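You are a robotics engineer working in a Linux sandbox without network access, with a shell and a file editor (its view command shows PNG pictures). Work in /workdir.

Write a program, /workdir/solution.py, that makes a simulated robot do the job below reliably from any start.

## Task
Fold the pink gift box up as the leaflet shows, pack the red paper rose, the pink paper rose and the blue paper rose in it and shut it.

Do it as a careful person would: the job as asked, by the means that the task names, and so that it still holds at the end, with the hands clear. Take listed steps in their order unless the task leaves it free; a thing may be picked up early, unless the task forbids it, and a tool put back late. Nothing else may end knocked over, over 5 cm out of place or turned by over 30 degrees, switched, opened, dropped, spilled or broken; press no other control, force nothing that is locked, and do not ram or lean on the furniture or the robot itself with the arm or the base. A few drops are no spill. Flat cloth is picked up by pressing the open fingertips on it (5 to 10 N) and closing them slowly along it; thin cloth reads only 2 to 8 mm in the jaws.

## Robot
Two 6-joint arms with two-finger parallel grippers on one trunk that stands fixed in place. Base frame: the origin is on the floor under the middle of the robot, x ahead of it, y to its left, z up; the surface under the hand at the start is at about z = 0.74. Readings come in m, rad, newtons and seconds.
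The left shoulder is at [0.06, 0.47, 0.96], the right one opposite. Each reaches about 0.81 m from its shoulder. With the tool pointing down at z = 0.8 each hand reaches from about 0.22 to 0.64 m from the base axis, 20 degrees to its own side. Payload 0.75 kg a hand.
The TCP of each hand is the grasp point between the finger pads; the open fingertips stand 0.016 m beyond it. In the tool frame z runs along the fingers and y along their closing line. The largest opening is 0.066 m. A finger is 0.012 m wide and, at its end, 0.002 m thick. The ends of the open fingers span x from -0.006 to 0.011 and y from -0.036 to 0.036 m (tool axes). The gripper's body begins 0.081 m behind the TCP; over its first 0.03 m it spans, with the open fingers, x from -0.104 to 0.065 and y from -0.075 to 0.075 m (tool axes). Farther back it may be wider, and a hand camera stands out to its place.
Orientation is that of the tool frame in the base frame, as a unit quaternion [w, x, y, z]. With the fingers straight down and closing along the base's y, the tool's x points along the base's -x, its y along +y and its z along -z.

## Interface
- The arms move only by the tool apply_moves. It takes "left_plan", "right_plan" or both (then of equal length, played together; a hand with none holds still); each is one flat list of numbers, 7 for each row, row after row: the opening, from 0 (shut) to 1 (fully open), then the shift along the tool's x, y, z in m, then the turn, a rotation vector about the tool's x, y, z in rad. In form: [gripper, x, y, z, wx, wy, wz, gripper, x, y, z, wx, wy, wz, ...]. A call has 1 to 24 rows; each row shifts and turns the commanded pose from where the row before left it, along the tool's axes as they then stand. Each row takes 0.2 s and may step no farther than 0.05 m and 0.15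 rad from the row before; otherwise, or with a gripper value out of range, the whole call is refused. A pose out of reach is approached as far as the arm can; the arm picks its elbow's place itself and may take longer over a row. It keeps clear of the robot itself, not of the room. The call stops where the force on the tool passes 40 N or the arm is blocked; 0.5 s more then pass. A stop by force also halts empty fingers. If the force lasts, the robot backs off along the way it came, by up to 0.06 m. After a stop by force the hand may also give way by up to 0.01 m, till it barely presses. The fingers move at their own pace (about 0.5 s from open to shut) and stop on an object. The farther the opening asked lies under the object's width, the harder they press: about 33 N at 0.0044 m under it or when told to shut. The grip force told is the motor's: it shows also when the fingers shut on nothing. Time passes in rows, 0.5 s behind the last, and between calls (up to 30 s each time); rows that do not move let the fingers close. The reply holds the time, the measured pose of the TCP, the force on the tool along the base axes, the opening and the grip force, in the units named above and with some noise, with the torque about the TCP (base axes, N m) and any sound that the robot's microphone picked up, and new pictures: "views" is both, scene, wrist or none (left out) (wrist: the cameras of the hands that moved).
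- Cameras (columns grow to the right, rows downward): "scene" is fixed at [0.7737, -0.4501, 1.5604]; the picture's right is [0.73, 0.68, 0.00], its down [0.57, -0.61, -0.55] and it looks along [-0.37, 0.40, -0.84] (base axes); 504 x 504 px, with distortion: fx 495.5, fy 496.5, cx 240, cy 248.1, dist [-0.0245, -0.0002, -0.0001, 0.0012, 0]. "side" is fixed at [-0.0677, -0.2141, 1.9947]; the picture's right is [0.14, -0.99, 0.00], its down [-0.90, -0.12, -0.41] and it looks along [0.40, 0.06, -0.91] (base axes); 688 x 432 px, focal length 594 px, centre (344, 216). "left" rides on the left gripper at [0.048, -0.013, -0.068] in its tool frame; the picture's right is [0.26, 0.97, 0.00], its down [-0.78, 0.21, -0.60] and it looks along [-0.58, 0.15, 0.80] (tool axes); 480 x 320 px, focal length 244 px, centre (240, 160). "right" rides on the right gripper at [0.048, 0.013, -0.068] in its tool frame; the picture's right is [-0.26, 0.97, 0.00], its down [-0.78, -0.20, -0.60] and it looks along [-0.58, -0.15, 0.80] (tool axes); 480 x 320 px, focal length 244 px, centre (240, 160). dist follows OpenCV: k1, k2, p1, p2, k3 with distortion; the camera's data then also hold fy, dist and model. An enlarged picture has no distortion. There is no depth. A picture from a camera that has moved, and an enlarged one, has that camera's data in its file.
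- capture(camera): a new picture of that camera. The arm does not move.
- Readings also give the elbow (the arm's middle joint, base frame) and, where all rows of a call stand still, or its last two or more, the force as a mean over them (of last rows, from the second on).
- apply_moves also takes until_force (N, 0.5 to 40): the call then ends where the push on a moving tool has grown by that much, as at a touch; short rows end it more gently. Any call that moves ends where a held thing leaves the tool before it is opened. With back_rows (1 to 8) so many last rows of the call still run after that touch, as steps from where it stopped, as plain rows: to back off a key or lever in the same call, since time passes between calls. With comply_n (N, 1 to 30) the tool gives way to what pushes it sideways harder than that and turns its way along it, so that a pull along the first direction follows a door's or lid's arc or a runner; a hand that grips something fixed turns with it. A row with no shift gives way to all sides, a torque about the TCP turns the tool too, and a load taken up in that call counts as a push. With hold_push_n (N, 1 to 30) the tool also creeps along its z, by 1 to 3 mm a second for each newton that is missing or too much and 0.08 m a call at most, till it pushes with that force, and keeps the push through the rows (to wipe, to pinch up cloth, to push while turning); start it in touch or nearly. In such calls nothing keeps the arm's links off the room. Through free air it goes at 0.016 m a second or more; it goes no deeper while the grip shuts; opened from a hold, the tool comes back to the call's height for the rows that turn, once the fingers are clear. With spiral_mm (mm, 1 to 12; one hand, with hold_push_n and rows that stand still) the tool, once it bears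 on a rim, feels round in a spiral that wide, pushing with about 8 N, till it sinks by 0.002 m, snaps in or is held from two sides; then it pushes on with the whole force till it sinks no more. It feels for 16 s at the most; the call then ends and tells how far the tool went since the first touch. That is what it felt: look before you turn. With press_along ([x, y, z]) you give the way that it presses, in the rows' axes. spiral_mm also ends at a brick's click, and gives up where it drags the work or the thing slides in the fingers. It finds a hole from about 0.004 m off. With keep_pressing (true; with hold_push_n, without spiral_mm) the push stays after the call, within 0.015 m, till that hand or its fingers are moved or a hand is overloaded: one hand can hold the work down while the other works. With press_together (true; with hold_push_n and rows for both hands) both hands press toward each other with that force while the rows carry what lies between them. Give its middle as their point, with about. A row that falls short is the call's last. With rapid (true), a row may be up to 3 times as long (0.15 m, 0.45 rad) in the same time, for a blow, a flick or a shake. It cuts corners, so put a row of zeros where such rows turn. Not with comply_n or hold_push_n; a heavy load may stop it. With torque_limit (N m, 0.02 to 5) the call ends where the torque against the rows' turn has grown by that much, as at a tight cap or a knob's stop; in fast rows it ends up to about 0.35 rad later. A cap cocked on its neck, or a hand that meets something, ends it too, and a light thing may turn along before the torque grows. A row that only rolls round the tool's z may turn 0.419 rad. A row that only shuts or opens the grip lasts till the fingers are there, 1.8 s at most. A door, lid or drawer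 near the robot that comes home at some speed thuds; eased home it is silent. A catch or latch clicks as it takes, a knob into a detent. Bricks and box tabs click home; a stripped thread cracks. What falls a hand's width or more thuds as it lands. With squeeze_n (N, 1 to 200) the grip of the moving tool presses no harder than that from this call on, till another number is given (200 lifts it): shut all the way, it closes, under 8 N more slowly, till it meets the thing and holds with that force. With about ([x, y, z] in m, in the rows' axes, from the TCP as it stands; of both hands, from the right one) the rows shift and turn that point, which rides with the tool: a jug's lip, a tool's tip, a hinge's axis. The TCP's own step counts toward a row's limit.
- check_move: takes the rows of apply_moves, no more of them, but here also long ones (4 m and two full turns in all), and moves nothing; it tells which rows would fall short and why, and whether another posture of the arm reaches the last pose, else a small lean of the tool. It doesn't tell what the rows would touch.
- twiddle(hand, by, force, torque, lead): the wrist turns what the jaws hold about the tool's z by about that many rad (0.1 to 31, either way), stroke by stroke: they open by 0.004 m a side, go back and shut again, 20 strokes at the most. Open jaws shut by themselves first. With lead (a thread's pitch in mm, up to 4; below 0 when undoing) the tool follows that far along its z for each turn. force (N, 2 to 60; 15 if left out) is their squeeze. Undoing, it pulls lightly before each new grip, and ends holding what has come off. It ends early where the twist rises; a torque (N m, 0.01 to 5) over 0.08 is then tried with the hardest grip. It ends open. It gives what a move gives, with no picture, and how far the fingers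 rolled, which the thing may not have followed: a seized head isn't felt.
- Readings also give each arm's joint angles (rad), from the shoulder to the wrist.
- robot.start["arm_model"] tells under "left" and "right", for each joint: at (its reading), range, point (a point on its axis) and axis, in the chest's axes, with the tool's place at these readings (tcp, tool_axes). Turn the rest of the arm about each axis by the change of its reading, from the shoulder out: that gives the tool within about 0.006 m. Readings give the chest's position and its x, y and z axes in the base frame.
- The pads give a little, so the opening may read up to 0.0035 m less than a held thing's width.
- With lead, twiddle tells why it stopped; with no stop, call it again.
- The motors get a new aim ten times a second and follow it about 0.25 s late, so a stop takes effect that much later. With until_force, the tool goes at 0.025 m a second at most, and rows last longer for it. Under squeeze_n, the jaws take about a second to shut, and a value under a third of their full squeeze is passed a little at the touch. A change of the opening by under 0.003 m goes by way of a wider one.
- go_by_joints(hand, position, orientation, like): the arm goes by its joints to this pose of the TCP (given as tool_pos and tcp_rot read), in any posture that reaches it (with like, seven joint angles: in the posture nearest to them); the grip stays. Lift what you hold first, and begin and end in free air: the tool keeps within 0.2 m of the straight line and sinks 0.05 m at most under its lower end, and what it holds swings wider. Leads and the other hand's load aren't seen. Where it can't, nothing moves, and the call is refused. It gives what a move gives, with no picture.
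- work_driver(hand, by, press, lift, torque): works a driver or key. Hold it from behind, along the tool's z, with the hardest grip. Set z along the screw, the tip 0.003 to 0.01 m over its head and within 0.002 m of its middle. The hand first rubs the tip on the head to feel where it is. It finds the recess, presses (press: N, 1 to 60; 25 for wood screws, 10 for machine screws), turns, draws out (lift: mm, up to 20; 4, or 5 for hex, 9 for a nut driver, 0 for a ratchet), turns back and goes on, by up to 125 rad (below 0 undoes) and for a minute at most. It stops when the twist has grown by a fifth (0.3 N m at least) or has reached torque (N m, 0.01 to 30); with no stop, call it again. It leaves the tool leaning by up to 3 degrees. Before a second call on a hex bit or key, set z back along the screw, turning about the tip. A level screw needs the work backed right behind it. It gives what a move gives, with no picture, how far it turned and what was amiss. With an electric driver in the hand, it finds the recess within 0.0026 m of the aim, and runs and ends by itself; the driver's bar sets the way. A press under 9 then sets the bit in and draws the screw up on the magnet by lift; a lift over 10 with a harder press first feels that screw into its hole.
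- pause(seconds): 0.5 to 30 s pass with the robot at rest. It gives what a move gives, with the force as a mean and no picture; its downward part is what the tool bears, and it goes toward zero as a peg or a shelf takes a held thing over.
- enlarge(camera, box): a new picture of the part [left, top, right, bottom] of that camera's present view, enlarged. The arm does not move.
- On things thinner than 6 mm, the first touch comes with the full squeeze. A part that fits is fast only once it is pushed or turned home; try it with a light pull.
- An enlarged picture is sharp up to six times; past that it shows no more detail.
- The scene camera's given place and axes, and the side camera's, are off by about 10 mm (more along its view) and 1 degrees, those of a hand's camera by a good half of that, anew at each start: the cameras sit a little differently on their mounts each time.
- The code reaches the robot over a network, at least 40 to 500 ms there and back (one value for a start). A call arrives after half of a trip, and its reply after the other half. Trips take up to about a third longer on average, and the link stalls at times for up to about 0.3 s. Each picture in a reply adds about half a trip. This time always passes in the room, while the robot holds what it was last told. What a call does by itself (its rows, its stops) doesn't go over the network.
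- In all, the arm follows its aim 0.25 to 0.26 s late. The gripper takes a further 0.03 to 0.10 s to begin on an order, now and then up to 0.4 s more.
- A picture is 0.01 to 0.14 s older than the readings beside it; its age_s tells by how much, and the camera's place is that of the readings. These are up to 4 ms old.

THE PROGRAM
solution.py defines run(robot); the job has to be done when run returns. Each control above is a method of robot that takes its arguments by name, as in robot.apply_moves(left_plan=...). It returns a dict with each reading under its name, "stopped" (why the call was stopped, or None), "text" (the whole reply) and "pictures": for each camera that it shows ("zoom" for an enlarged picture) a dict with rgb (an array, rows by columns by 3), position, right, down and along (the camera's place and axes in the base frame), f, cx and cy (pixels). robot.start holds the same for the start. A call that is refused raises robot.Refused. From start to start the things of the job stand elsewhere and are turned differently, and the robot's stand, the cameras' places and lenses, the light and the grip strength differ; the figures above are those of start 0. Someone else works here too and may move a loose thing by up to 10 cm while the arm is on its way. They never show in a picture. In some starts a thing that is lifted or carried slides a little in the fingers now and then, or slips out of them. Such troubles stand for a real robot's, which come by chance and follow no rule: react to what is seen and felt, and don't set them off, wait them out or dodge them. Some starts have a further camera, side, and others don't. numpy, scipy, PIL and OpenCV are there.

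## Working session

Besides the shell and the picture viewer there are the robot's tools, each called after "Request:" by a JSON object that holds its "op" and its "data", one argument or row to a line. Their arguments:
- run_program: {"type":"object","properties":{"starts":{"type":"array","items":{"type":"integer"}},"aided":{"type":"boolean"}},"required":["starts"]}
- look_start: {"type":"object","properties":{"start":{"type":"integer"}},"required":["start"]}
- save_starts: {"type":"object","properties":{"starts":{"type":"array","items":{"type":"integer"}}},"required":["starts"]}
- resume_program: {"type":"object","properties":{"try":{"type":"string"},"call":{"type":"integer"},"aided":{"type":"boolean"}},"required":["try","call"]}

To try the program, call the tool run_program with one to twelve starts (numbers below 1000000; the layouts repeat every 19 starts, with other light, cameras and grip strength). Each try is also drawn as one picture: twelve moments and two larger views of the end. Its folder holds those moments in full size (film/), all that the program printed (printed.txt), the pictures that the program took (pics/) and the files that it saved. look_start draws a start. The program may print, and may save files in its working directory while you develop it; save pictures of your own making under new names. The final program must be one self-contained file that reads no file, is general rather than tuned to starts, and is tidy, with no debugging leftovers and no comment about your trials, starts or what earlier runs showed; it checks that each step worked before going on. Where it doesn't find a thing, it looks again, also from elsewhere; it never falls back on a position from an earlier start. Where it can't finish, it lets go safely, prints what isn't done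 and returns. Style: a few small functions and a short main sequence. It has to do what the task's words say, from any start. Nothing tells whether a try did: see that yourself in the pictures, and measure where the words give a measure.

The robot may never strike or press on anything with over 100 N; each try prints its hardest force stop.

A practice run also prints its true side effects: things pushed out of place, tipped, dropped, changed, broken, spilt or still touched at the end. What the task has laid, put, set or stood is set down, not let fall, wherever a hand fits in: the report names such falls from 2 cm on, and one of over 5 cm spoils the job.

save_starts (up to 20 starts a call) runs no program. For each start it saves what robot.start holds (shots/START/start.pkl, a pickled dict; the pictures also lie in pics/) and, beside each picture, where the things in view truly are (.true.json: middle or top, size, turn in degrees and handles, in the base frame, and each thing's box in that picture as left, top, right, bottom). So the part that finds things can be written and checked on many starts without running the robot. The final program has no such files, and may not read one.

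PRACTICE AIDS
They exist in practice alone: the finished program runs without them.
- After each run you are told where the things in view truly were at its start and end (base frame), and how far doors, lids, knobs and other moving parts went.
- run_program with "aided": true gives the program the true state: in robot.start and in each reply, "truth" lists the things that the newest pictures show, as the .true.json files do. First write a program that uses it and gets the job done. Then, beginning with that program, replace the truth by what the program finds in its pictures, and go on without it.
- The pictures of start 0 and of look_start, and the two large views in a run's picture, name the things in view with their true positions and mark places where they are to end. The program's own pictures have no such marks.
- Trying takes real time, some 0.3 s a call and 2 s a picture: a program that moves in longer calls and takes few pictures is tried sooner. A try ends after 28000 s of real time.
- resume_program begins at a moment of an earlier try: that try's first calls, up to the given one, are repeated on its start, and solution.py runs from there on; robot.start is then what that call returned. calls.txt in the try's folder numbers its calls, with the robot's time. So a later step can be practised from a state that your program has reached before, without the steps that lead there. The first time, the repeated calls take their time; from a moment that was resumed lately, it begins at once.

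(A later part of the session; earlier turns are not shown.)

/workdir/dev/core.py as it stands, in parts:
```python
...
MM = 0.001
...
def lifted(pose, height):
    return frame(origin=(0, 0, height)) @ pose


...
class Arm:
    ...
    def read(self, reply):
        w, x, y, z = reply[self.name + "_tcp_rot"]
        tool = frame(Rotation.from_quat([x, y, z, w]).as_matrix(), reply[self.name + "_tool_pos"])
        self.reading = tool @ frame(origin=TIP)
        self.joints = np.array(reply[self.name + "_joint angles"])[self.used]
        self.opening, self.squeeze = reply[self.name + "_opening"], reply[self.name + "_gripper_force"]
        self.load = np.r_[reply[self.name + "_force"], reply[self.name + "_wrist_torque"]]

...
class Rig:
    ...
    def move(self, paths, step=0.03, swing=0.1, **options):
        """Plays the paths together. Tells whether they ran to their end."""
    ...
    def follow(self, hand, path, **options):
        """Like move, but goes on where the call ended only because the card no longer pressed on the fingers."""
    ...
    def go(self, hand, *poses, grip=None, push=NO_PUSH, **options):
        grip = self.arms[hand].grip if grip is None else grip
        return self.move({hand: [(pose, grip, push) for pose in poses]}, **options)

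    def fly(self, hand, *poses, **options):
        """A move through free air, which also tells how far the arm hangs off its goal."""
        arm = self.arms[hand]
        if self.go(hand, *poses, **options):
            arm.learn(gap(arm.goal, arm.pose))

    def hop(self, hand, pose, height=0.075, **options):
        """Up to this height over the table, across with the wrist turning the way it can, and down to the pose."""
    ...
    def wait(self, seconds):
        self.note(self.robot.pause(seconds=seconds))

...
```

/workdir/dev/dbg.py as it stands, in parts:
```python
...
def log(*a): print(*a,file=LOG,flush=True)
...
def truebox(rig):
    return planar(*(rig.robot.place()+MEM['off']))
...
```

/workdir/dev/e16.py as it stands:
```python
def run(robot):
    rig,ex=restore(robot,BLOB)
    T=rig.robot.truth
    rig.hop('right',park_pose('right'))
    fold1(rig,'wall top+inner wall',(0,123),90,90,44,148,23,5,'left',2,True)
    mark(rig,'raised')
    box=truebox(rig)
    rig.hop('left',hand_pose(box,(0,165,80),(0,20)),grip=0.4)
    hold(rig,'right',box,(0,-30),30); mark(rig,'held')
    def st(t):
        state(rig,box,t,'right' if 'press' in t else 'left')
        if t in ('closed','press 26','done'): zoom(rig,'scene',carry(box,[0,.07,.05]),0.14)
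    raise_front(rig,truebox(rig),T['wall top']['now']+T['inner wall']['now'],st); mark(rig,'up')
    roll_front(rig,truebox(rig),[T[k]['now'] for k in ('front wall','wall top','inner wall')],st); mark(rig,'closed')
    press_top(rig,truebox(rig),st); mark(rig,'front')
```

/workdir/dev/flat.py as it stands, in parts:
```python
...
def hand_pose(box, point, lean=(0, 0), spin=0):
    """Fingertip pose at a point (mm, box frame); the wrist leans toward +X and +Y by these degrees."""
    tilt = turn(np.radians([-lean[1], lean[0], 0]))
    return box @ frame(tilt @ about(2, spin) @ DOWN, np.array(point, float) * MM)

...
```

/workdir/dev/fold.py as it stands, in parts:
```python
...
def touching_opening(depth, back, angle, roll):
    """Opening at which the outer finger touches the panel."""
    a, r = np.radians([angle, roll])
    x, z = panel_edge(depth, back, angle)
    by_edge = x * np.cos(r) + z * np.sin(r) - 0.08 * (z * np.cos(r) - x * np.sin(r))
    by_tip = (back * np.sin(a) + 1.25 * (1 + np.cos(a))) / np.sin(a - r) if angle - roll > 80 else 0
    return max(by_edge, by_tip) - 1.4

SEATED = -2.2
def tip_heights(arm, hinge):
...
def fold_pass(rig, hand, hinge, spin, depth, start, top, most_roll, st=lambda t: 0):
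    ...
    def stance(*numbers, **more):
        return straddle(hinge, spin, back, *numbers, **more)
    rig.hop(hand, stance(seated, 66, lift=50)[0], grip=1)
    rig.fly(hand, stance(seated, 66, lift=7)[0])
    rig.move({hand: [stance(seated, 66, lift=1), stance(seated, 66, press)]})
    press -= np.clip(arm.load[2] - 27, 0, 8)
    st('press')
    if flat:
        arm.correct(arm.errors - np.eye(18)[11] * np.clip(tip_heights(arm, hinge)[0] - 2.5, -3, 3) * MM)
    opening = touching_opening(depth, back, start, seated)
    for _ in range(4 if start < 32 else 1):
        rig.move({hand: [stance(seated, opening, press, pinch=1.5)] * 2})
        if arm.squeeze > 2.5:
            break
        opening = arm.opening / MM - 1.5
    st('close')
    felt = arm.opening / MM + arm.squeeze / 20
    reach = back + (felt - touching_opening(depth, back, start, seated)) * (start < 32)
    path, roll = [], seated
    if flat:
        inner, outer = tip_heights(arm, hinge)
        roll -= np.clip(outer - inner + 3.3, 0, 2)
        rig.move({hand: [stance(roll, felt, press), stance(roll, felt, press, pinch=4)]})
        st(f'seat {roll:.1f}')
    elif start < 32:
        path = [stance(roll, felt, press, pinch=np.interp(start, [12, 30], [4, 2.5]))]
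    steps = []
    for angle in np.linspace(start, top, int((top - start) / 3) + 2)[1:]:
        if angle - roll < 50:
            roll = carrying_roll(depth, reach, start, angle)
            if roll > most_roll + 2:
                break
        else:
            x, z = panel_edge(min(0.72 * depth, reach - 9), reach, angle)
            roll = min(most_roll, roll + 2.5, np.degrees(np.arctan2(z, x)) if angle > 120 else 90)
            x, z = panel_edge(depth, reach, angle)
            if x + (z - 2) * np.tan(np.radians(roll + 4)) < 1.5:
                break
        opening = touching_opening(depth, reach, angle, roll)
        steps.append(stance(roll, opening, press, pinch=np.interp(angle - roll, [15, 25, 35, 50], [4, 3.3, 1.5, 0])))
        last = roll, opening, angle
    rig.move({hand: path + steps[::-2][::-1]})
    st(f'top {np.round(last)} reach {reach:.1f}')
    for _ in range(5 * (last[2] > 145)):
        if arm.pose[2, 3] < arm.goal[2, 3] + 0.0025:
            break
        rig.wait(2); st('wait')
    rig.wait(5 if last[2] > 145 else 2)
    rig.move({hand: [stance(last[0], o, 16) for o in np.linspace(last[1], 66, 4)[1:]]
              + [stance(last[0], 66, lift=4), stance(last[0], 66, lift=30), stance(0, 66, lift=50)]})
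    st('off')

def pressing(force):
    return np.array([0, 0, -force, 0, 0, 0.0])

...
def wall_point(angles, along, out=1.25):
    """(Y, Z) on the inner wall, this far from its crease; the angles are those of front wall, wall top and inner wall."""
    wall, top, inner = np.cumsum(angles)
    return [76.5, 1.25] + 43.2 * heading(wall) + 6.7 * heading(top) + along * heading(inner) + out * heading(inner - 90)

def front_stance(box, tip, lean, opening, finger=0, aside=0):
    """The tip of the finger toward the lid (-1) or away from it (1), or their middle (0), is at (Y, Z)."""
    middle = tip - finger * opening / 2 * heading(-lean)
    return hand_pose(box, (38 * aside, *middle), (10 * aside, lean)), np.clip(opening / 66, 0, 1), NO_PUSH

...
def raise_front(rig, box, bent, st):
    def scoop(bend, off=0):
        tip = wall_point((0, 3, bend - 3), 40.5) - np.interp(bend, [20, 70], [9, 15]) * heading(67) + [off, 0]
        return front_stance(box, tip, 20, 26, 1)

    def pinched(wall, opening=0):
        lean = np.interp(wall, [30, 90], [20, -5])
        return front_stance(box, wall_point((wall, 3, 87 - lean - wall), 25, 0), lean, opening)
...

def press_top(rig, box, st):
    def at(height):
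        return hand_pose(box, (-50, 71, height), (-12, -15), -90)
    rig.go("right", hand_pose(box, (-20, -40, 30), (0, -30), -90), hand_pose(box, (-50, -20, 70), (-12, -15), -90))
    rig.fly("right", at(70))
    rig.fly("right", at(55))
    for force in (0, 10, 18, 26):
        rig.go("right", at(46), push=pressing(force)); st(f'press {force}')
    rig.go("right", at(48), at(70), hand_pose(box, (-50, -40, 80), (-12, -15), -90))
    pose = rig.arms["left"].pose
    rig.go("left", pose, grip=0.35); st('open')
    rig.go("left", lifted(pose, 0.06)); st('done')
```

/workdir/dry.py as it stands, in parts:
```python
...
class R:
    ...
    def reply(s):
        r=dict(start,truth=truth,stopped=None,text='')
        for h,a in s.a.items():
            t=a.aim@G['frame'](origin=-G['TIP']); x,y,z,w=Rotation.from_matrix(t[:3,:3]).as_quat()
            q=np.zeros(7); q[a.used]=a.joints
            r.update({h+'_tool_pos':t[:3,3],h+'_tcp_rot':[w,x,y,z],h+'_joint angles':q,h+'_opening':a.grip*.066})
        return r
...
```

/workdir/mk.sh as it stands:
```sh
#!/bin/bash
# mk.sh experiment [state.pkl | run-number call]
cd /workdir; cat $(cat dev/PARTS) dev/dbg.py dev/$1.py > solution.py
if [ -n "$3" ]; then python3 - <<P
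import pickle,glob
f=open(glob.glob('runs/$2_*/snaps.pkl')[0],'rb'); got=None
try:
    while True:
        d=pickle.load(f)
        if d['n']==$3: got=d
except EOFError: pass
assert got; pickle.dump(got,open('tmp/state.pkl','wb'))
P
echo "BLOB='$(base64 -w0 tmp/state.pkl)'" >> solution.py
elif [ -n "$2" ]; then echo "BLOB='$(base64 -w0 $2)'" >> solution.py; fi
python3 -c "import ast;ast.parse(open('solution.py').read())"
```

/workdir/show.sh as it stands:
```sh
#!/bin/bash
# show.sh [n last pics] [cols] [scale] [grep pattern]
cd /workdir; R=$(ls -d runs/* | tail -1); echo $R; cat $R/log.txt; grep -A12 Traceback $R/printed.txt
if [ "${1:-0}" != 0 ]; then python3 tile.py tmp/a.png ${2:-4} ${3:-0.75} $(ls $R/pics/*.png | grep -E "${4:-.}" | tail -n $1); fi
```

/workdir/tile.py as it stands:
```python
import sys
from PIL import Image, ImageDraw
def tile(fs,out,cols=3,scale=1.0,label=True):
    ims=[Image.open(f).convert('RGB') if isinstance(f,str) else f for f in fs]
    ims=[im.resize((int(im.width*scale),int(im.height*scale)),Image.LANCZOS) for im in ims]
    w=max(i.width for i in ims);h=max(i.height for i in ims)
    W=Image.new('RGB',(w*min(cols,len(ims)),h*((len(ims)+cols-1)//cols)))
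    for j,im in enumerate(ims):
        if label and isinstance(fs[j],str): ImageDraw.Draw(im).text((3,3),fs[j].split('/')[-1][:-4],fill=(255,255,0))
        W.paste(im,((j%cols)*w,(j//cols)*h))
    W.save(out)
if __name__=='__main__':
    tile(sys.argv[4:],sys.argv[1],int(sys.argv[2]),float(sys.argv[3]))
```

```bash
cd /workdir; ./show.sh | cut -c1-260
```

```text
runs/044_start1
[271] base (-17.6,2.5)(48.3,-0.3) 0N F[-4. 22.] a=0.5 | (-15.0,2.5)(46.1,-0.2) 9N F[ 0. 29.] a=0.8 | (-15.2,2.3)(46.2,2.1) 9N F[ 3. 22.] a=4.2 | (-14.9,2.8)(45.8,6.7) 8N F[ 3. 22.] a=9.7 | 
[279] base (-16.8,2.5)(49.2,-0.3) 0N F[-3. 21.] a=2.1 | (-13.5,2.3)(46.4,-0.4) 7N F[-0. 25.] a=1.8 | (-13.0,2.4)(46.2,2.2) 5N F[ 7. 22.] a=5.1 | (-13.6,2.7)(46.0,6.7) 4N F[ 5. 21.] a=10.7 | 
[288] seat4.5 (-15.9,2.5)(49.4,0.3) 0N F[ 4. 21.] a=2.1 | (-9.9,3.6)(46.9,-0.2) 1N F[ 1. 32.] a=1.9 | (-9.4,2.4)(46.4,2.9) 0N F[ 8. 23.] a=1.9 | (-9.4,2.6)(45.9,7.1) 0N F[ 8. 23.] a=1.9 | 
[296] seat2 (-18.1,2.5)(47.5,-0.1) 0N F[ 1. 20.] a=1.8 | (-16.9,2.5)(44.7,0.3) 13N F[ 1. 22.] a=2.0 | (-16.7,2.4)(44.7,2.3) 13N F[ 4. 20.] a=4.8 | (-16.9,2.6)(44.3,6.7) 12N F[ 5. 21.] a=10.5 | 
[304] pinch6 (-16.1,2.5)(49.5,0.4) 0N F[ 3. 19.] a=2.0 | (-11.8,2.2)(47.4,-0.5) 13N F[ 3. 30.] a=1.6 | (-11.7,2.5)(46.9,3.2) 12N F[ 9. 24.] a=6.0 | (-11.8,2.7)(46.4,7.7) 11N F[ 8. 23.] a=12.0 | 
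[312] pinch2.5 (-17.4,2.5)(47.9,-0.1) 0N F[ 1. 21.] a=1.5 | (-16.3,2.6)(44.5,-0.1) 6N F[ 0. 27.] a=1.6 | (-16.5,2.4)(44.3,2.2) 5N F[ 8. 22.] a=4.9 | (-16.6,2.5)(44.0,7.0) 5N F[ 6. 22.] a=11.1 | 
[321] f10 (-15.2,2.5)(50.4,0.4) 0N F[ 2. 21.] a=2.1 | (-12.2,2.8)(47.4,0.1) 8N F[ 3. 28.] a=2.0 | (-12.5,2.5)(46.9,3.4) 9N F[ 7. 24.] a=6.6 | (-12.4,2.6)(46.3,7.4) 8N F[ 5. 22.] a=12.2 | 
[329] f16 (-17.7,2.5)(47.6,-0.2) 0N F[-1. 23.] a=0.5 | (-10.5,2.2)(46.9,-0.5) 14N F[ 2. 29.] a=1.2 | (-10.9,2.2)(46.4,2.3) 14N F[ 8. 25.] a=5.0 | (-10.8,2.3)(46.1,6.7) 16N F[ 8. 23.] a=10.5 | 
[342] lid flap base (-26.4,2.5)(39.2,0.0) 0N F[-0. 19.] a=0.1 | (-21.2,2.6)(36.1,-0.1) 2N F[ 2. 25.] a=0.0 | (-21.4,2.6)(36.0,2.2) 1N F[ 4. 19.] a=3.4 | (-21.6,2.6)(35.0,5.5) 0N F[ 4. 20.] a=1.5 | 
[351] lid flap seat4.5 (-26.7,2.5)(39.3,0.0) 0N F[ 3. 19.] a=1.4 | (-21.9,3.8)(34.5,-0.1) 1N F[ 4. 35.] a=1.1 | (-21.8,2.4)(34.1,1.8) 0N F[ 3. 20.] a=1.1 | (-21.7,2.7)(34.0,5.6) 0N F[ 4. 20.] a=1.1 | 
[359] lid flap seat2 (-27.2,2.5)(38.5,0.0) 0N F[-1. 20.] a=1.1 | (-25.2,2.5)(36.7,0.4) 10N F[ 1. 20.] a=1.4 | (-25.1,2.4)(36.8,1.6) 10N F[ 1. 19.] a=3.7 | (-25.2,2.8)(36.4,5.4) 9N F[-0. 16.] a=9.2 | 
[367] lid flap f12 (-26.3,2.5)(39.4,0.3) 0N F[ 4. 26.] a=0.6 | (-17.6,2.6)(35.1,0.1) 10N F[ 6. 34.] a=0.3 | (-18.0,2.8)(34.5,2.7) 10N F[ 7. 30.] a=4.4 | (-18.0,2.8)(34.3,5.6) 10N F[ 6. 30.] a=9.3 | 
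[376] left lid wing base (-25.9,2.5)(40.0,0.4) 0N F[ 2. 21.] a=0.4 | (-22.6,2.7)(34.7,0.1) 2N F[-1. 17.] a=0.0 | (-22.6,2.3)(34.8,2.3) 1N F[ 6. 17.] a=4.0 | (-22.6,2.5)(33.2,5.9) 0N F[ 8. 18.] a=1.2 | 
[384] left lid wing seat4.5 (-26.4,2.5)(39.1,-0.1) 0N F[-6. 24.] a=1.2 | (-20.2,3.6)(36.3,-0.1) 0N F[-6. 23.] a=1.2 | (-20.4,2.6)(36.9,2.2) 0N F[ 3. 21.] a=1.2 | (-20.2,2.5)(36.4,5.4) 0N F[ 7. 20.] a=1.2 | 
[393] left lid wing seat2 (-27.4,2.5)(38.4,0.2) 0N F[ 1. 20.] a=1.2 | (-27.2,2.8)(32.7,0.6) 13N F[-1. 19.] a=1.3 | (-26.9,2.7)(32.4,2.1) 13N F[ 4. 20.] a=3.9 | (-26.9,2.7)(32.0,5.5) 12N F[ 5. 20.] a=9.7 | 
[401] left lid wing f12 (-26.7,2.5)(39.3,0.1) 0N F[-2. 21.] a=0.2 | (-18.4,2.5)(38.2,-0.1) 10N F[-1. 18.] a=0.2 | (-18.4,2.6)(38.2,2.7) 10N F[ 6. 18.] a=4.6 | (-18.3,2.6)(37.5,6.1) 10N F[ 9. 17.] a=10.2 | 
```

```bash
cd /workdir
python3 - <<'E'
s=open('dev/fold.py').read()
a=s.index("    opening = touching_opening(depth, back, start, seated)\n"); b=s.index("    steps = []\n")
s=s[:a]+'''    opening, low = touching_opening(depth, back, start, seated), start < 32
    rig.move({hand: [stance(seated, opening, press, pinch=8 * low)] * (4 if low else 1)}, squeeze_n=12 if low else 200)
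    st('close')
    reach = back + (arm.opening / MM + arm.squeeze / 20 - opening) * low
    path, roll = [], seated
'''+s[b:]
s=s.replace("pinch=np.interp(angle - roll, [15, 25, 35, 50], [4, 3.3, 1.5, 0])","pinch=np.interp(angle - roll, [10, 20, 35, 50], [8, 4, 1.5, 0])")
s=s.replace("rig.move({hand: path + steps[::-2][::-1]})","rig.move({hand: path + steps[::-2][::-1]}, squeeze_n=12 if start < 15 else 200)")
s=s.replace("stance(0, 66, lift=50)]})","stance(0, 66, lift=50)]}, squeeze_n=200)")
s=s.replace("SEATED = -2.2","SEATED = -2.4")
open('dev/fold.py','w').write(s)
E
sed -i 's/23,5,.left.,2,True/23,4,"left",2,False/' dev/e16.py; ./mk.sh e16 040 260; python3 dry.py 1 2>&1 | tail -3
```

```text
dry ok
```

Request:
{"op": "resume_program", "data": {
  "try": "040_start1",
  "call": 260,
  "aided": true
}}

```text
start 1: the program ran to its end; ended at 576 s after 48 calls; force stops 0; side effects: gift front is still touched; gift inner is still touched; picture: runs/045_start1/film.png
truly, at the start (base frame, m): pink gift box middle [0.354, -0.061, 0.741], turned 171.0 degrees; paper rose middle [0.533, 0.154, 0.753], turned -14.0 degrees; pink gift box inside top [0.354, -0.063, 0.743], turned 171.0 degrees; paper rose middle [0.345, 0.172, 0.754], turned 61.0 degrees; paper rose middle [0.631, 0.075, 0.754], turned 99.0 degrees; glue applicator middle [0.52, 0.275, 0.804], turned -90.0 degrees; fringed pompom middle [0.39, 0.3, 0.751], turned 90.0 degrees; pink gift box inner wall middle [0.378, 0.084, 0.741], turned to 0.0 degrees (shut 90.0, open 0.0); pink gift box wall top middle [0.374, 0.06, 0.741], turned to 0.0 degrees (shut 90.0, open 0.0); pink gift box back wall middle [0.338, -0.158, 0.741], turned to -0.0 degrees (shut 90.0, open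 0.0); pink gift box right back ear middle [0.247, -0.143, 0.741], turned to 0.0 degrees (shut 90.0, open 0.0); pink gift box front wall middle [0.37, 0.036, 0.741], turned to -0.0 degrees (shut 90.0, open 0.0); pink gift box right front ear middle [0.278, 0.052, 0.741], turned to -0.0 degrees (shut 90.0, open 0.0); pink gift box right side middle [0.262, -0.047, 0.741], turned to -0.0 degrees (shut 90.0, open 0.0); pink gift box left back ear middle [0.43, -0.173, 0.741], turned to 0.0 degrees (shut 90.0, open 0.0); pink gift box lid middle [0.324, -0.25, 0.741], turned to 0.0 degrees (shut 90.0, open 0.0)
truly, at the end (base frame, m): pink gift box middle [0.325, -0.03, 0.781], turned -178.0 degrees; paper rose middle [0.533, 0.154, 0.753], turned -14.0 degrees; pink gift box inside top [0.325, -0.032, 0.782], turned -178.0 degrees; paper rose middle [0.441, 0.219, 0.754], turned 61.0 degrees; paper rose middle [0.631, 0.075, 0.754], turned 99.0 degrees; pink gift box left front ear middle [0.366, 0.041, 0.815], turned to 89.3 degrees (shut 90.0, open 0.0); pink gift box wall top middle [0.322, 0.038, 0.837], turned to 80.7 degrees (shut 90.0, open 0.0); pink gift box inner wall middle [0.323, 0.022, 0.82], turned to 57.7 degrees (shut 90.0, open 0.0); pink gift box front wall middle [0.322, 0.043, 0.816], turned to 85.7 degrees (shut 90.0, open 0.0); pink gift box right back ear middle [0.281, -0.112, 0.787], turned to 79.5 degrees (shut 90.0, open 0.0); pink gift box right side middle [0.254, -0.036, 0.802], turned to 91.6 degrees (shut 90.0, open 0.0); pink gift box left side middle [0.396, -0.031, 0.803], turned to 90.0 degrees (shut 90.0, open 0.0); pink gift box right front ear middle [0.278, 0.037, 0.814], turned to 89.4 degrees (shut 90.0, open 0.0); pink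 gift box back wall middle [0.329, -0.127, 0.765], turned to 1.7 degrees (shut 90.0, open 0.0); pink gift box left back ear middle [0.375, -0.105, 0.79], turned to 86.9 degrees (shut 90.0, open 0.0); pink gift box right lid wing middle [0.25, -0.225, 0.752], turned to 0.1 degrees (shut 90.0, open 0.0)
truly, parts that move: pink gift box inner wall turns from 90 (shut) to 0 (open) degrees: 0 at the start, 0 to 74.3 on the way, 57.7 at the end; pink gift box wall top turns from 90 (shut) to 0 (open) degrees: 0 at the start, 0 to 98.1 on the way, 80.7 at the end; pink gift box back wall turns from 90 (shut) to 0 (open) degrees: -0 at the start, -0 to 1.7 on the way, 1.7 at the end; pink gift box right back ear turns from 90 (shut) to 0 (open) degrees: 0 at the start, 0 to 87.1 on the way, 79.5 at the end; pink gift box front wall turns from 90 (shut) to 0 (open) degrees: -0 at the start, -0.1 to 90.6 on the way, 85.7 at the end; pink gift box right front ear turns from 90 (shut) to 0 (open) degrees: -0 at the start, -0 to 91.2 on the way, 89.4 at the end; pink gift box right side turns from 90 (shut) to 0 (open) degrees: -0 at the start, -0 to 92.2 on the way, 91.6 at the end; pink gift box left back ear turns from 90 (shut) to 0 (open) degrees: 0 at the start, 0 to 87.1 on the way, 86.9 at the end
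```

```bash
cd /workdir; ./show.sh 3 3 1 | cut -c1-210
```

```text
runs/045_start1
[267] press [-16.    3.5] [49.8  0.7] miss [1. 1. 1.] 0.0 F [ 0.  2. 24.] op 65.8 0N a= [0.5, 0.0] [0.324, -0.043] -180.0
[268] close [-16.6   2.4] [44.5 -0.1] miss [ 1.  1. -0.] -0.1 F [ 4.  4. 22.] op 61.1 10N a= [0.7, 0.0] [0.324, -0.042] -180.0
[269] top [25. 58. 39.] reach 19.0 [-14.2   2.8] [36.6 26.6] miss [ 2.  0. -1.] -0.3 F [ 7.  3. 23.] op 56.1 10N a= [20.4, 17.2] [0.324, -0.042] -180.0
[271] off [-15.9  51.1] [50.  50.8] miss [-0. -0. -2.] 0.2 F [-6. -4. -2.] op 65.9 0N a= [5.7, 3.2] [0.324, -0.044] -180.0
MARK raised at call 271
MARK held at call 278
[281] scoop  l:[  8.5 135.7  23.6] miss[ 7.6  9.9 -6.   1.1  0.4  0.7] F[-3. 10.  4.] op26.6,3N | Ls=88.8 Rs=92.1 LF=84.9 RF=87.5 LB=87.1 RB=87.0 fw=7.7 wt=19.7 iw=15.6 box=[0.327, -0.044, 0.741],179.0,0
[282] pinch  l:[  7.4 138.1  24.7] miss[ 6.4  2.2 -0.4 -0.4 -0.6  0.7] F[ 4. -2. -0.] op4.4,10N | Ls=88.7 Rs=92.1 LF=84.9 RF=87.5 LB=87.1 RB=87.0 fw=3.8 wt=27.1 iw=27.5 box=[0.327, -0.044, 0.741],180.0,0
[283] 40  l:[  1.3 124.7  51.5] miss[ 0.3  2.4 -6.1  0.5  0.3  0.7] F[-2.  4.  0.] op2.6,5N | Ls=88.7 Rs=91.9 LF=84.9 RF=87.9 LB=87.1 RB=87.0 fw=34.5 wt=19.8 iw=18.6 box=[0.325, -0.042, 0.742],-179.0,0
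[284] 90  l:[ 2.6 79.6 71. ] miss[ 1.6  4.6 -5.   0.9  0.   0.7] F[-4. 10.  2.] op3.8,8N | Ls=87.5 Rs=91.9 LF=88.5 RF=89.3 LB=87.1 RB=87.0 fw=79.9 wt=13.7 iw=10.9 box=[0.325, -0.042, 0.741],-179.0,0
[287] off  l:[ -0.6 108.6 111.7] miss[-1.6  1.4 -6.8  0.6  0.3  0.2] F[ 1. -1. -3.] op29.9,0N | Ls=87.4 Rs=91.9 LF=86.2 RF=88.2 LB=87.1 RB=87.0 fw=44.4 wt=12.6 iw=12.7 box=[0.325, -0.042, 0.741],-179.0,0
MARK up at call 287
[291] wall 90  l:[38.  66.6 73.5] miss[ 0.1  1.5 -3.8  0.2  0.2 -0.2] F[-4.  7.  2.] op0.0,26N | Ls=87.2 Rs=91.9 LF=89.9 RF=89.8 LB=87.1 RB=87.0 fw=90.4 wt=16.4 iw=15.2 box=[0.325, -0.042, 0.741],-179.0,0
[292] bend 90  l:[39.7 63.3 47.8] miss[ 1.8 -0.9 -0.9 -0.3 -0.   0.1] F[ 0. -0.  3.] op46.7,1N | Ls=87.4 Rs=91.8 LF=89.4 RF=89.5 LB=87.1 RB=87.0 fw=88.7 wt=62.2 iw=28.0 box=[0.325, -0.042, 0.741],-179.0,0
   call 293 STOPPED stopped in row 6 (left hand): the held thing left the tool; the commanded pose is now the measured one
[294] bend 142  l:[40.  65.8 22.1] miss[ 2.1  0.5  2.3 -0.4 -0.2 -0.1] F[-5.  6.  2.] op30.1,3N | Ls=90.2 Rs=91.7 LF=90.2 RF=90.8 LB=87.1 RB=87.0 fw=90.6 wt=98.1 iw=36.5 box=[0.326, -0.043, 0.741],-179.0,0
[295] closed  l:[35.2 75.  24.6] miss[-2.5 -1.4 -4.6  0.2  0.1 -0.1] F[  6. -10.  -3.] op16.5,33N | Ls=90.2 Rs=91.7 LF=89.5 RF=89.5 LB=87.0 RB=87.0 fw=88.5 wt=96.1 iw=62.0 bw=0.6 box=[0.324, -0.041, 0.742],-178
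MARK closed at call 296
[300] press 0  r:[-51.6  73.3  48.1] miss[ 0.8  1.   2.1  0.1 -0.2 -0.2] F[-1.  1.  4.] op0.1,25N | Ls=90.2 Rs=91.6 LF=89.5 RF=89.5 LB=87.0 RB=79.5 fw=88.6 wt=92.4 iw=67.6 bw=1.2 box=[0.326, -0.039, 0.743],-178
[301] press 10  r:[-52.   73.3  46.6] miss[ 0.4  1.1  0.6  0.1 -0.2 -0. ] F[-1.  2.  5.] op0.1,26N | Ls=90.2 Rs=91.6 LF=89.5 RF=89.5 LB=87.0 RB=79.5 fw=88.6 wt=92.4 iw=67.6 bw=0.8 box=[0.326, -0.039, 0.743],-17
[302] press 18  r:[-52.6  72.2  44.8] miss[-0.2 -0.  -1.2 -0.1 -0.   0.1] F[ 0.  3. 10.] op0.1,26N | Ls=90.2 Rs=91.6 LF=89.5 RF=89.5 LB=87.0 RB=79.5 fw=88.6 wt=92.4 iw=67.6 box=[0.327, -0.039, 0.744],-179.0,2
[303] press 26  r:[-52.6  72.2  44.8] miss[-0.1 -0.  -1.2 -0.1 -0.3 -0. ] F[-0. -0. 18.] op0.1,26N | Ls=90.2 Rs=91.6 LF=89.5 RF=89.5 LB=87.0 RB=79.5 fw=88.5 wt=92.4 iw=67.6 box=[0.327, -0.039, 0.744],-179.0,2
[306] open  l:[38.2 76.9 27.8] miss[ 0.3  0.2  0.2 -0.  -0.  -0. ] F[-4.  5.  1.] op23.6,2N | Ls=90.1 Rs=91.6 LF=89.4 RF=89.5 LB=87.0 RB=79.5 fw=86.5 wt=82.0 iw=61.6 box=[0.326, -0.037, 0.742],-178.0,0
[307] done  l:[36.6 78.8 81.1] miss[-1.3  2.1 -6.5  0.5  0.6 -0. ] F[-0. -1. -3.] op23.6,3N | Ls=90.0 Rs=91.6 LF=89.3 RF=89.4 LB=86.9 RB=79.5 fw=85.7 wt=80.7 iw=57.7 bw=1.7 box=[0.325, -0.03, 0.781],-178.0,10
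MARK front at call 308
```

```bash
cd /workdir; sed -n '268,288p' runs/045_start1/calls.txt | cut -c1-200; ls runs/045_start1
```

```text
268 501.8 s apply_moves
269 504.2 s apply_moves
270 506.9 s pause
271 510.1 s apply_moves
272 515.6 s apply_moves
273 518.2 s apply_moves
274 519.0 s apply_moves
275 523.5 s apply_moves
276 524.4 s apply_moves
277 525.4 s apply_moves
278 526.8 s apply_moves
279 527.9 s apply_moves
280 528.9 s apply_moves
281 530.9 s apply_moves
282 538.0 s apply_moves
283 539.4 s apply_moves
284 541.2 s apply_moves
285 546.9 s pause
286 548.7 s apply_moves
287 549.7 s apply_moves
288 551.4 s apply_moves
calls.txt
film
film.png
log.txt
pics
printed.txt
snaps.pkl
solution.py
```

```bash
cd /workdir; sed -n '287,293p' runs/040_start1/calls.txt | cut -c1-200; sed -n '290,294p' runs/043_start1/calls.txt;  cat runs/045_start1/printed.txt | head; sed -n '1,3p' runs/045_start1/calls.txt
```

```text
287 538.0 s apply_moves
288 540.0 s apply_moves
289 542.6 s apply_moves
290 544.2 s apply_moves
291 545.8 s apply_moves
292 551.4 s pause
293 553.2 s apply_moves
290 541.6 s apply_moves
291 543.6 s apply_moves
292 545.9 s apply_moves
293 547.5 s apply_moves
294 549.2 s apply_moves
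1 2.6 s apply_moves
2 4.8 s apply_moves
3 6.1 s pause
```

```bash
cd /workdir; grep -n "squeeze_n" runs/045_start1/solution.py | cut -c1-200
```

```text
565:    rig.move({hand: [stance(seated, opening, press, pinch=8 * low)] * (4 if low else 1)}, squeeze_n=12 if low else 200)
584:    rig.move({hand: path + steps[::-2][::-1]}, squeeze_n=12 if start < 15 else 200)
592:              + [stance(last[0], 66, lift=4), stance(last[0], 66, lift=30), stance(0, 66, lift=50)]}, squeeze_n=200)
660:    rig.go(hand, pose, grip=0, squeeze_n=5)
671:    rig.go(hand, pose, grip=min(1, (arm.opening + room * MM) / FULL_OPENING), squeeze_n=200)
```

```bash
cd /workdir; python3 - <<'E'
s=open('dev/fold.py').read()
a=s.index("    def pinched(wall, opening=0):"); b=s.index("def press_top")
s=s[:a]+'''    def pinched(wall, lean, opening=0, force=0):
        return *front_stance(box, wall_point((wall, 3, 87 - lean - wall), 25, 0), lean, opening)[:2], pressing(force)
    rig.hop("left", lifted(scoop(bent, 8)[0], 0.04), grip=0.4)
    rig.fly("left", scoop(bent, 8)[0])
    rig.move({"left": [scoop(bend) for bend in np.linspace(bent, 68, 6)]}); st('scoop')
    rig.move({"left": [pinched(0, 20, 3), pinched(0, 20)]}, step=0.005); st('pinch'); log(rig.reply['text'][:300], '...', rig.reply['text'][-300:])
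    rig.move({"left": [pinched(0, lean, force=14) for lean in (15, 5, -5, -15, -22)]}); st('bend')
    rig.wait(4); st('bent')
    rig.move({"left": [pinched(wall, -10) for wall in range(0, 41, 10)]}); st('40')
    rig.move({"left": [pinched(wall, -10) for wall in range(50, 81, 10)]}); st('80')
    rig.wait(4)
    rig.move({"left": [pinched(wall, -10) for wall in (70, 60, 50)] + [pinched(48, -10, 30)]})
    rig.go("left", lifted(rig.arms["left"].goal, 0.05)); st('off')

def roll_front(rig, box, angles, st):
    def pushing(angles, lean):
        return front_stance(box, wall_point(angles, 29, 2.5), lean, 0, -1, 1)

    def rolling(slope):
        top = np.interp(slope, [175, 240], [20, 50])
        tip = wall_point((91, top, slope - 91 - top), 30, 3)
        wall = np.interp(slope, [180, 205], [85, 78])
        return front_stance(box, tip, 5, max(0, wall - tip[0]), -1, 1)

    def closing(opening, height):
        return front_stance(box, np.array([78, height]), 3, opening, 1, 1)
    start = front_stance(box, wall_point(angles, 29) + [14, 2], 10, 0, 0, 1)[0]
    rig.hop("left", lifted(start, 0.04), 0.11, grip=0)
    rig.fly("left", start)
    rig.move({"left": [pushing((60, 12, 50), 10), pushing((75, 14, 56), 10), pushing((90, 18, 62), 5)]}, step=0.012); st('wall 90')
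    for slopes in ((180, 190, 200), (210, 220, 230)):
        rig.follow("left", [rolling(slope) for slope in slopes], step=0.012); st(f'slope {slopes[-1]}')
    rig.follow("left", [closing(*p) for p in ((25, 25), (20, 24), (16, 24))]); st('closing')
    rig.follow("left", [closing(*p) for p in ((12, 24), (8, 24))]); st('closed')

'''+s[b:]
s=s.replace("rig.go(\"left\", pose, grip=0.35); st('open')","rig.go(\"left\", pose, grip=0.6); st('open')")
open('dev/fold.py','w').write(s)
s=open('dev/e16.py').read()
a=s.index("    rig.hop('right',park"); b=s.index("    def st(t)")
s=s[:a]+"    box=truebox(rig)\n"+s[b:]
open('dev/e16.py','w').write(s)
E
./mk.sh e16 045 278; python3 dry.py 1 2>&1 | tail -3
```

```text
dry ok
```

Request:
{"op": "resume_program", "data": {
  "try": "045_start1",
  "call": 278,
  "aided": true
}}

```text
start 1: the program ran to its end; ended at 581 s after 32 calls; force stops 0; side effects: none; picture: runs/046_start1/film.png
truly, at the start (base frame, m): pink gift box middle [0.354, -0.061, 0.741], turned 171.0 degrees; paper rose middle [0.533, 0.154, 0.753], turned -14.0 degrees; pink gift box inside top [0.354, -0.063, 0.743], turned 171.0 degrees; paper rose middle [0.345, 0.172, 0.754], turned 61.0 degrees; paper rose middle [0.631, 0.075, 0.754], turned 99.0 degrees; glue applicator middle [0.52, 0.275, 0.804], turned -90.0 degrees; fringed pompom middle [0.39, 0.3, 0.751], turned 90.0 degrees; pink gift box inner wall middle [0.378, 0.084, 0.741], turned to 0.0 degrees (shut 90.0, open 0.0); pink gift box wall top middle [0.374, 0.06, 0.741], turned to 0.0 degrees (shut 90.0, open 0.0); pink gift box back wall middle [0.338, -0.158, 0.741], turned to -0.0 degrees (shut 90.0, open 0.0); pink gift box right back ear middle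 [0.247, -0.143, 0.741], turned to 0.0 degrees (shut 90.0, open 0.0); pink gift box front wall middle [0.37, 0.036, 0.741], turned to -0.0 degrees (shut 90.0, open 0.0); pink gift box right front ear middle [0.278, 0.052, 0.741], turned to -0.0 degrees (shut 90.0, open 0.0); pink gift box right side middle [0.262, -0.047, 0.741], turned to -0.0 degrees (shut 90.0, open 0.0); pink gift box left back ear middle [0.43, -0.173, 0.741], turned to 0.0 degrees (shut 90.0, open 0.0); pink gift box lid middle [0.324, -0.25, 0.741], turned to 0.0 degrees (shut 90.0, open 0.0)
truly, at the end (base frame, m): pink gift box middle [0.325, -0.049, 0.742], turned 179.0 degrees; paper rose middle [0.533, 0.154, 0.753], turned -14.0 degrees; pink gift box inside top [0.325, -0.05, 0.743], turned 179.0 degrees; paper rose middle [0.441, 0.219, 0.754], turned 61.0 degrees; paper rose middle [0.631, 0.075, 0.754], turned 99.0 degrees; pink gift box right back ear middle [0.276, -0.128, 0.762], turned to 74.2 degrees (shut 90.0, open 0.0); pink gift box inner wall middle [0.327, 0.059, 0.793], turned to 61.8 degrees (shut 90.0, open 0.0); pink gift box right side middle [0.254, -0.047, 0.763], turned to 91.8 degrees (shut 90.0, open 0.0); pink gift box left front ear middle [0.371, 0.026, 0.764], turned to 86.1 degrees (shut 90.0, open 0.0); pink gift box wall top middle [0.327, 0.064, 0.771], turned to 11.0 degrees (shut 90.0, open 0.0); pink gift box front wall middle [0.327, 0.045, 0.755], turned to 38.0 degrees (shut 90.0, open 0.0); pink gift box back wall middle [0.323, -0.147, 0.742], turned to -0.0 degrees (shut 90.0, open 0.0); pink gift box left side middle [0.397, -0.05, 0.763], turned to 88.8 degrees (shut 90.0, open 0.0); pink gift box left back ear middle [0.371, -0.124, 0.763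], turned to 87.0 degrees (shut 90.0, open 0.0); pink gift box right front ear middle [0.283, 0.026, 0.762], turned to 88.0 degrees (shut 90.0, open 0.0); pink gift box right lid wing middle [0.238, -0.241, 0.742], turned to 0.1 degrees (shut 90.0, open 0.0)
truly, parts that move: pink gift box inner wall turns from 90 (shut) to 0 (open) degrees: 0 at the start, 0 to 105.4 on the way, 61.8 at the end; pink gift box wall top turns from 90 (shut) to 0 (open) degrees: 0 at the start, 0 to 24.7 on the way, 11 at the end; pink gift box back wall turns from 90 (shut) to 0 (open) degrees: -0 at the start, -0.2 to 0.9 on the way, -0 at the end; pink gift box right back ear turns from 90 (shut) to 0 (open) degrees: 0 at the start, 0 to 87.1 on the way, 74.2 at the end; pink gift box front wall turns from 90 (shut) to 0 (open) degrees: -0 at the start, -0.2 to 84.2 on the way, 38 at the end; pink gift box right front ear turns from 90 (shut) to 0 (open) degrees: -0 at the start, -0 to 127 on the way, 88 at the end; pink gift box right side turns from 90 (shut) to 0 (open) degrees: -0 at the start, -0 to 92.2 on the way, 91.8 at the end; pink gift box left back ear turns from 90 (shut) to 0 (open) degrees: 0 at the start, 0 to 87.1 on the way, 87 at the end
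```

```bash
cd /workdir; ./show.sh 3 3 1 | sed 's/Ls=.*RB=[0-9.]*//' | cut -c1-230; sed -n '279,286p' runs/046*/calls.txt
```

```text
runs/046_start1
[281] scoop  l:[  7.4 134.5  23.6] miss[ 7.4  9.8 -5.9  0.8  0.4  0.7] F[-3. 10.  3.] op27.0,3N |  fw=7.4 wt=20.2 iw=16.0 box=[0.328, -0.044, 0.741],179.0,0
[282] pinch  l:[  2.3 134.7  23.6] miss[ 2.3 -0.2 -1.5 -0.1 -0.3  0.5] F[ 5. -4. -2.] op3.4,10N |  fw=6.9 wt=24.7 iw=30.6 box=[0.326, -0.042, 0.741],-180.0,0
clock: 538.0
left_tool_pos: [0.3285, 0.0952, 0.776]
left_tcp_rot: [0.008, 0.038, 0.986, -0.161]
left_force: [4.5, -3.7, -2.4]
left_mean force: [4.33, -4.86, -1.54]
left_wrist_torque: [-0.05, 0.05, -0.02]
left_opening: 0.0034
left_gripper_force: 10.4
left_joint angles: [0.86, 0.546, 0.0, 1.848, 0.417 ... ight_gripper_force: 25.7
right_joint angles: [0.819, 0.597, 0.0, 1.922, 1.037, 0.431, 1.464]
right_elbow: [0.21, -0.3116, 1.1771]
left joints allow a turn about the tool's z of: [3.491, -2.618]
chest position: [-0.0, 0.0, 0.9599]
chest axes: [[1.0, 0.0, 0.0001], [0.0, 1.0, 0.0], [-0.0001, 0.0, 1.0]]
[283] bend  l:[  1.6 121.5  17.8] miss[ 1.6  4.5 -7.   0.9  0.7  0.7] F[-4.  8.  8.] op2.6,8N |  wt=18.6 iw=94.5 box=[0.326, -0.042, 0.741],-180.0,0
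[284] bent  l:[  1.7 121.4  17.6] miss[ 1.7  4.3 -7.2  1.1  0.6  0.6] F[-2.  7.  8.] op2.6,8N |  wt=18.0 iw=95.9 box=[0.326, -0.042, 0.741],-180.0,0
[285] 40  l:[  1.3 115.   47.5] miss[  1.3   4.8 -10.7   1.    0.3   0.4] F[-0.  4. -5.] op2.6,8N |  fw=35.8 wt=12.8 iw=51.5 box=[0.326, -0.042, 0.742],-179.0,0
[286] 80  l:[ 1.7 87.8 66.5] miss[ 1.7  7.4 -8.6  1.3  0.5  0.5] F[-6. 11. -3.] op2.6,8N |  fw=73.1 wt=7.1 iw=22.4 bw=0.9 box=[0.326, -0.041, 0.742],-179.0,1
[289] off  l:[ -0.5 108.4 103.5] miss[-0.5  3.1 -9.6  1.   0.3 -0.1] F[ 1. -1. -4.] op30.4,0N |  fw=39.8 wt=8.2 iw=41.2 box=[0.326, -0.042, 0.741],-179.0,0
MARK up at call 289
[293] wall 90  l:[40.4 52.  55.8] miss[ 2.2  4.  -2.5  0.6 -0.1  0.3] F[-5.  8.  2.] op0.0,26N |  fw=84.2 wt=16.5 iw=73.5 box=[0.326, -0.041, 0.741],-179.0,0
[294] slope 200  l:[40.8 63.7 45.7] miss[ 2.9  1.   4.7 -0.1 -0.5  0.7] F[-8. 11. 10.] op37.3,3N |  fw=43.0 wt=20.9 iw=105.4 box=[0.326, -0.042, 0.741],-179.0,0
[295] slope 230  l:[41.6 64.9 45.8] miss[ 3.7 -0.4 19.1 -0.5 -0.4  1.3] F[-3.  8. 28.] op30.3,5N |  fw=45.5 wt=20.9 iw=105.1 box=[0.326, -0.042, 0.741],-180.0,0
[296] closing  l:[41.9 69.1 45.4] miss[ 4.2 -2.6 20.9 -0.9 -1.3  1.1] F[-3.  3. 18.] op17.2,3N |  fw=48.3 wt=20.9 iw=104.6 box=[0.327, -0.042, 0.741],-180.0,0
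[297] closed  l:[41.8 71.1 45.2] miss[ 4.1 -4.6 21.  -1.4 -1.4  0.6] F[-1.  1. 18.] op11.1,12N |  fw=49.4 wt=20.9 iw=104.4 box=[0.327, -0.042, 0.741],-180.0,0
MARK closed at call 298
[302] press 0  r:[-47.   75.8  53.7] miss[ 1.   3.8  7.7  1.  -0.6  0.2] F[-0. -1. 10.] op0.1,26N |  fw=48.9 wt=20.4 iw=104.9 box=[0.326, -0.043, 0.741],179.0,0
[303] press 10  r:[-46.4  74.9  52.8] miss[ 1.6  2.9  6.8  0.7 -0.9  0.5] F[-3. -4. 14.] op0.1,26N |  fw=48.7 wt=20.4 iw=105.0 box=[0.326, -0.043, 0.741],179.0,0
[304] press 18  r:[-46.4  74.4  52.4] miss[ 1.6  2.4  6.4  0.4 -0.8  0.9] F[-2. -3. 16.] op0.1,26N |  fw=48.6 wt=20.4 iw=105.0 box=[0.326, -0.043, 0.741],179.0,0
[305] press 26  r:[-46.6  73.7  51.3] miss[ 1.4  1.7  5.3  0.3 -0.9  1.1] F[ 1.  2. 23.] op0.1,26N |  fw=48.6 wt=20.3 iw=105.1 box=[0.326, -0.043, 0.741],179.0,0
[308] open  l:[42.8 70.4 44.5] miss[ 0.7  1.3 -1.1  0.2 -0.5  0. ] F[ 5. -7. -0.] op40.1,0N |  fw=31.0 wt=18.8 iw=105.2 box=[0.326, -0.044, 0.742],179.0,0
[309] done  l:[42.5 71.3 99.5] miss[ 0.3  2.2 -6.1  0.8 -0.1  0.1] F[-0. -2. -3.] op40.1,0N |  fw=38.0 wt=11.0 iw=61.8 box=[0.325, -0.049, 0.742],179.0,0
MARK front at call 310
279 527.9 s apply_moves
280 528.9 s apply_moves
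281 530.9 s apply_moves
282 538.0 s apply_moves
283 540.7 s apply_moves
284 545.4 s pause
285 547.4 s apply_moves
286 548.8 s apply_moves
```

```bash
cd /workdir; python3 - <<'E'
s=open('dev/fold.py').read()
a=s.index("def roll_front"); b=s.index("def press_top")
s=s[:a]+'''def roll_front(rig, box, angles, st):
    def pushing(angles, off=(0, 0)):
        return front_stance(box, wall_point(angles, 28, 2.5) + off, 22, 48, -1, 1)

    def rolling(slope):
        top, lean = np.interp(slope, [175, 240], [20, 50]), np.interp(slope, [185, 230], [20, 4])
        tip = wall_point((91, top, slope - 91 - top), 29, 3)
        wall = np.interp(slope, [170, 195], [90, 78])
        return front_stance(box, tip, lean, (wall - tip[0]) / np.cos(np.radians(lean)), -1, 1)

    def closing(opening, height):
        return front_stance(box, np.array([78, height]), 3, opening, 1, 1)
    start, grip, _ = pushing(angles, (12, 0))
    rig.hop("left", lifted(start, 0.04), 0.11, grip=grip)
    rig.fly("left", start)
    rig.move({"left": [pushing((55, 10, 48)), pushing((72, 13, 54)), pushing((90, 17, 58))]}, step=0.012); st('wall 90')
    for slopes in ((175, 180, 185, 190, 195), (205, 215, 225, 232)):
        rig.follow("left", [rolling(slope) for slope in slopes], step=0.012); st(f'slope {slopes[-1]}')
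    rig.follow("left", [closing(*p) for p in ((23, 25), (20, 24), (16, 24))]); st('closing')
    rig.follow("left", [closing(*p) for p in ((12, 24), (8, 24))]); st('closed')

'''+s[b:]
s=s.replace("; log(rig.reply['text'][:300], '...', rig.reply['text'][-300:])","")
s=s.replace("rig.hop(\"left\", lifted(scoop(bent, 8)[0], 0.04), grip=0.4)","rig.hop(\"left\", lifted(scoop(bent, 8)[0], 0.04), grip=0.4, squeeze_n=200)")
s=s.replace('''hand_pose(box, (-20, -40, 30), (0, -30), -90), hand_pose(box, (-50, -20, 70), (-12, -15), -90))''','''hand_pose(box, (0, -30, 70), (0, -30), -90), hand_pose(box, (-50, -10, 70), (-12, -15), -90))''')
open('dev/fold.py','w').write(s)
E
./mk.sh e16 045 278; python3 dry.py 1 2>&1 | tail -3
```

```text
dry ok
```

Request:
{"op": "resume_program", "data": {
  "try": "045_start1",
  "call": 278,
  "aided": true
}}

```text
start 1: the program ran to its end; ended at 583 s after 32 calls; force stops 0; side effects: none; picture: runs/047_start1/film.png
truly, at the start (base frame, m): pink gift box middle [0.354, -0.061, 0.741], turned 171.0 degrees; paper rose middle [0.533, 0.154, 0.753], turned -14.0 degrees; pink gift box inside top [0.354, -0.063, 0.743], turned 171.0 degrees; paper rose middle [0.345, 0.172, 0.754], turned 61.0 degrees; paper rose middle [0.631, 0.075, 0.754], turned 99.0 degrees; glue applicator middle [0.52, 0.275, 0.804], turned -90.0 degrees; fringed pompom middle [0.39, 0.3, 0.751], turned 90.0 degrees; pink gift box inner wall middle [0.378, 0.084, 0.741], turned to 0.0 degrees (shut 90.0, open 0.0); pink gift box wall top middle [0.374, 0.06, 0.741], turned to 0.0 degrees (shut 90.0, open 0.0); pink gift box back wall middle [0.338, -0.158, 0.741], turned to -0.0 degrees (shut 90.0, open 0.0); pink gift box right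 back ear middle [0.247, -0.143, 0.741], turned to 0.0 degrees (shut 90.0, open 0.0); pink gift box front wall middle [0.37, 0.036, 0.741], turned to -0.0 degrees (shut 90.0, open 0.0); pink gift box right front ear middle [0.278, 0.052, 0.741], turned to -0.0 degrees (shut 90.0, open 0.0); pink gift box right side middle [0.262, -0.047, 0.741], turned to -0.0 degrees (shut 90.0, open 0.0); pink gift box left back ear middle [0.43, -0.173, 0.741], turned to 0.0 degrees (shut 90.0, open 0.0); pink gift box lid middle [0.324, -0.25, 0.741], turned to 0.0 degrees (shut 90.0, open 0.0)
truly, at the end (base frame, m): pink gift box middle [0.327, -0.042, 0.741], turned -179.0 degrees; paper rose middle [0.533, 0.154, 0.753], turned -14.0 degrees; pink gift box inside top [0.327, -0.043, 0.743], turned -179.0 degrees; paper rose middle [0.441, 0.219, 0.754], turned 61.0 degrees; paper rose middle [0.631, 0.075, 0.754], turned 99.0 degrees; pink gift box inner wall middle [0.326, 0.043, 0.791], turned to 73.7 degrees (shut 90.0, open 0.0); pink gift box left front ear middle [0.371, 0.034, 0.764], turned to 86.3 degrees (shut 90.0, open 0.0); pink gift box wall top middle [0.326, 0.062, 0.779], turned to 28.3 degrees (shut 90.0, open 0.0); pink gift box right back ear middle [0.282, -0.117, 0.762], turned to 86.8 degrees (shut 90.0, open 0.0); pink gift box front wall middle [0.326, 0.048, 0.759], turned to 52.3 degrees (shut 90.0, open 0.0); pink gift box right side middle [0.257, -0.043, 0.763], turned to 91.7 degrees (shut 90.0, open 0.0); pink gift box left side middle [0.4, -0.041, 0.763], turned to 88.3 degrees (shut 90.0, open 0.0); pink gift box right front ear middle [0.283, 0.031, 0.762], turned to 88.4 degrees (shut 90.0, open 0.0); pink gift box back wall middle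 [0.329, -0.14, 0.742], turned to 0.0 degrees (shut 90.0, open 0.0); pink gift box left back ear middle [0.376, -0.116, 0.764], turned to 86.8 degrees (shut 90.0, open 0.0); pink gift box right lid wing middle [0.247, -0.237, 0.742], turned to 0.1 degrees (shut 90.0, open 0.0)
truly, parts that move: pink gift box inner wall turns from 90 (shut) to 0 (open) degrees: 0 at the start, 0 to 130 on the way, 73.7 at the end; pink gift box wall top turns from 90 (shut) to 0 (open) degrees: 0 at the start, 0 to 54 on the way, 28.3 at the end; pink gift box back wall turns from 90 (shut) to 0 (open) degrees: -0 at the start, -0.9 to 3.1 on the way, 0 at the end; pink gift box right back ear turns from 90 (shut) to 0 (open) degrees: 0 at the start, 0 to 87 on the way, 86.8 at the end; pink gift box front wall turns from 90 (shut) to 0 (open) degrees: -0 at the start, -0.2 to 90.6 on the way, 52.3 at the end; pink gift box right front ear turns from 90 (shut) to 0 (open) degrees: -0 at the start, -0 to 90.5 on the way, 88.4 at the end; pink gift box right side turns from 90 (shut) to 0 (open) degrees: -0 at the start, -0 to 92.1 on the way, 91.7 at the end; pink gift box left back ear turns from 90 (shut) to 0 (open) degrees: 0 at the start, 0 to 87.1 on the way, 86.8 at the end
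```

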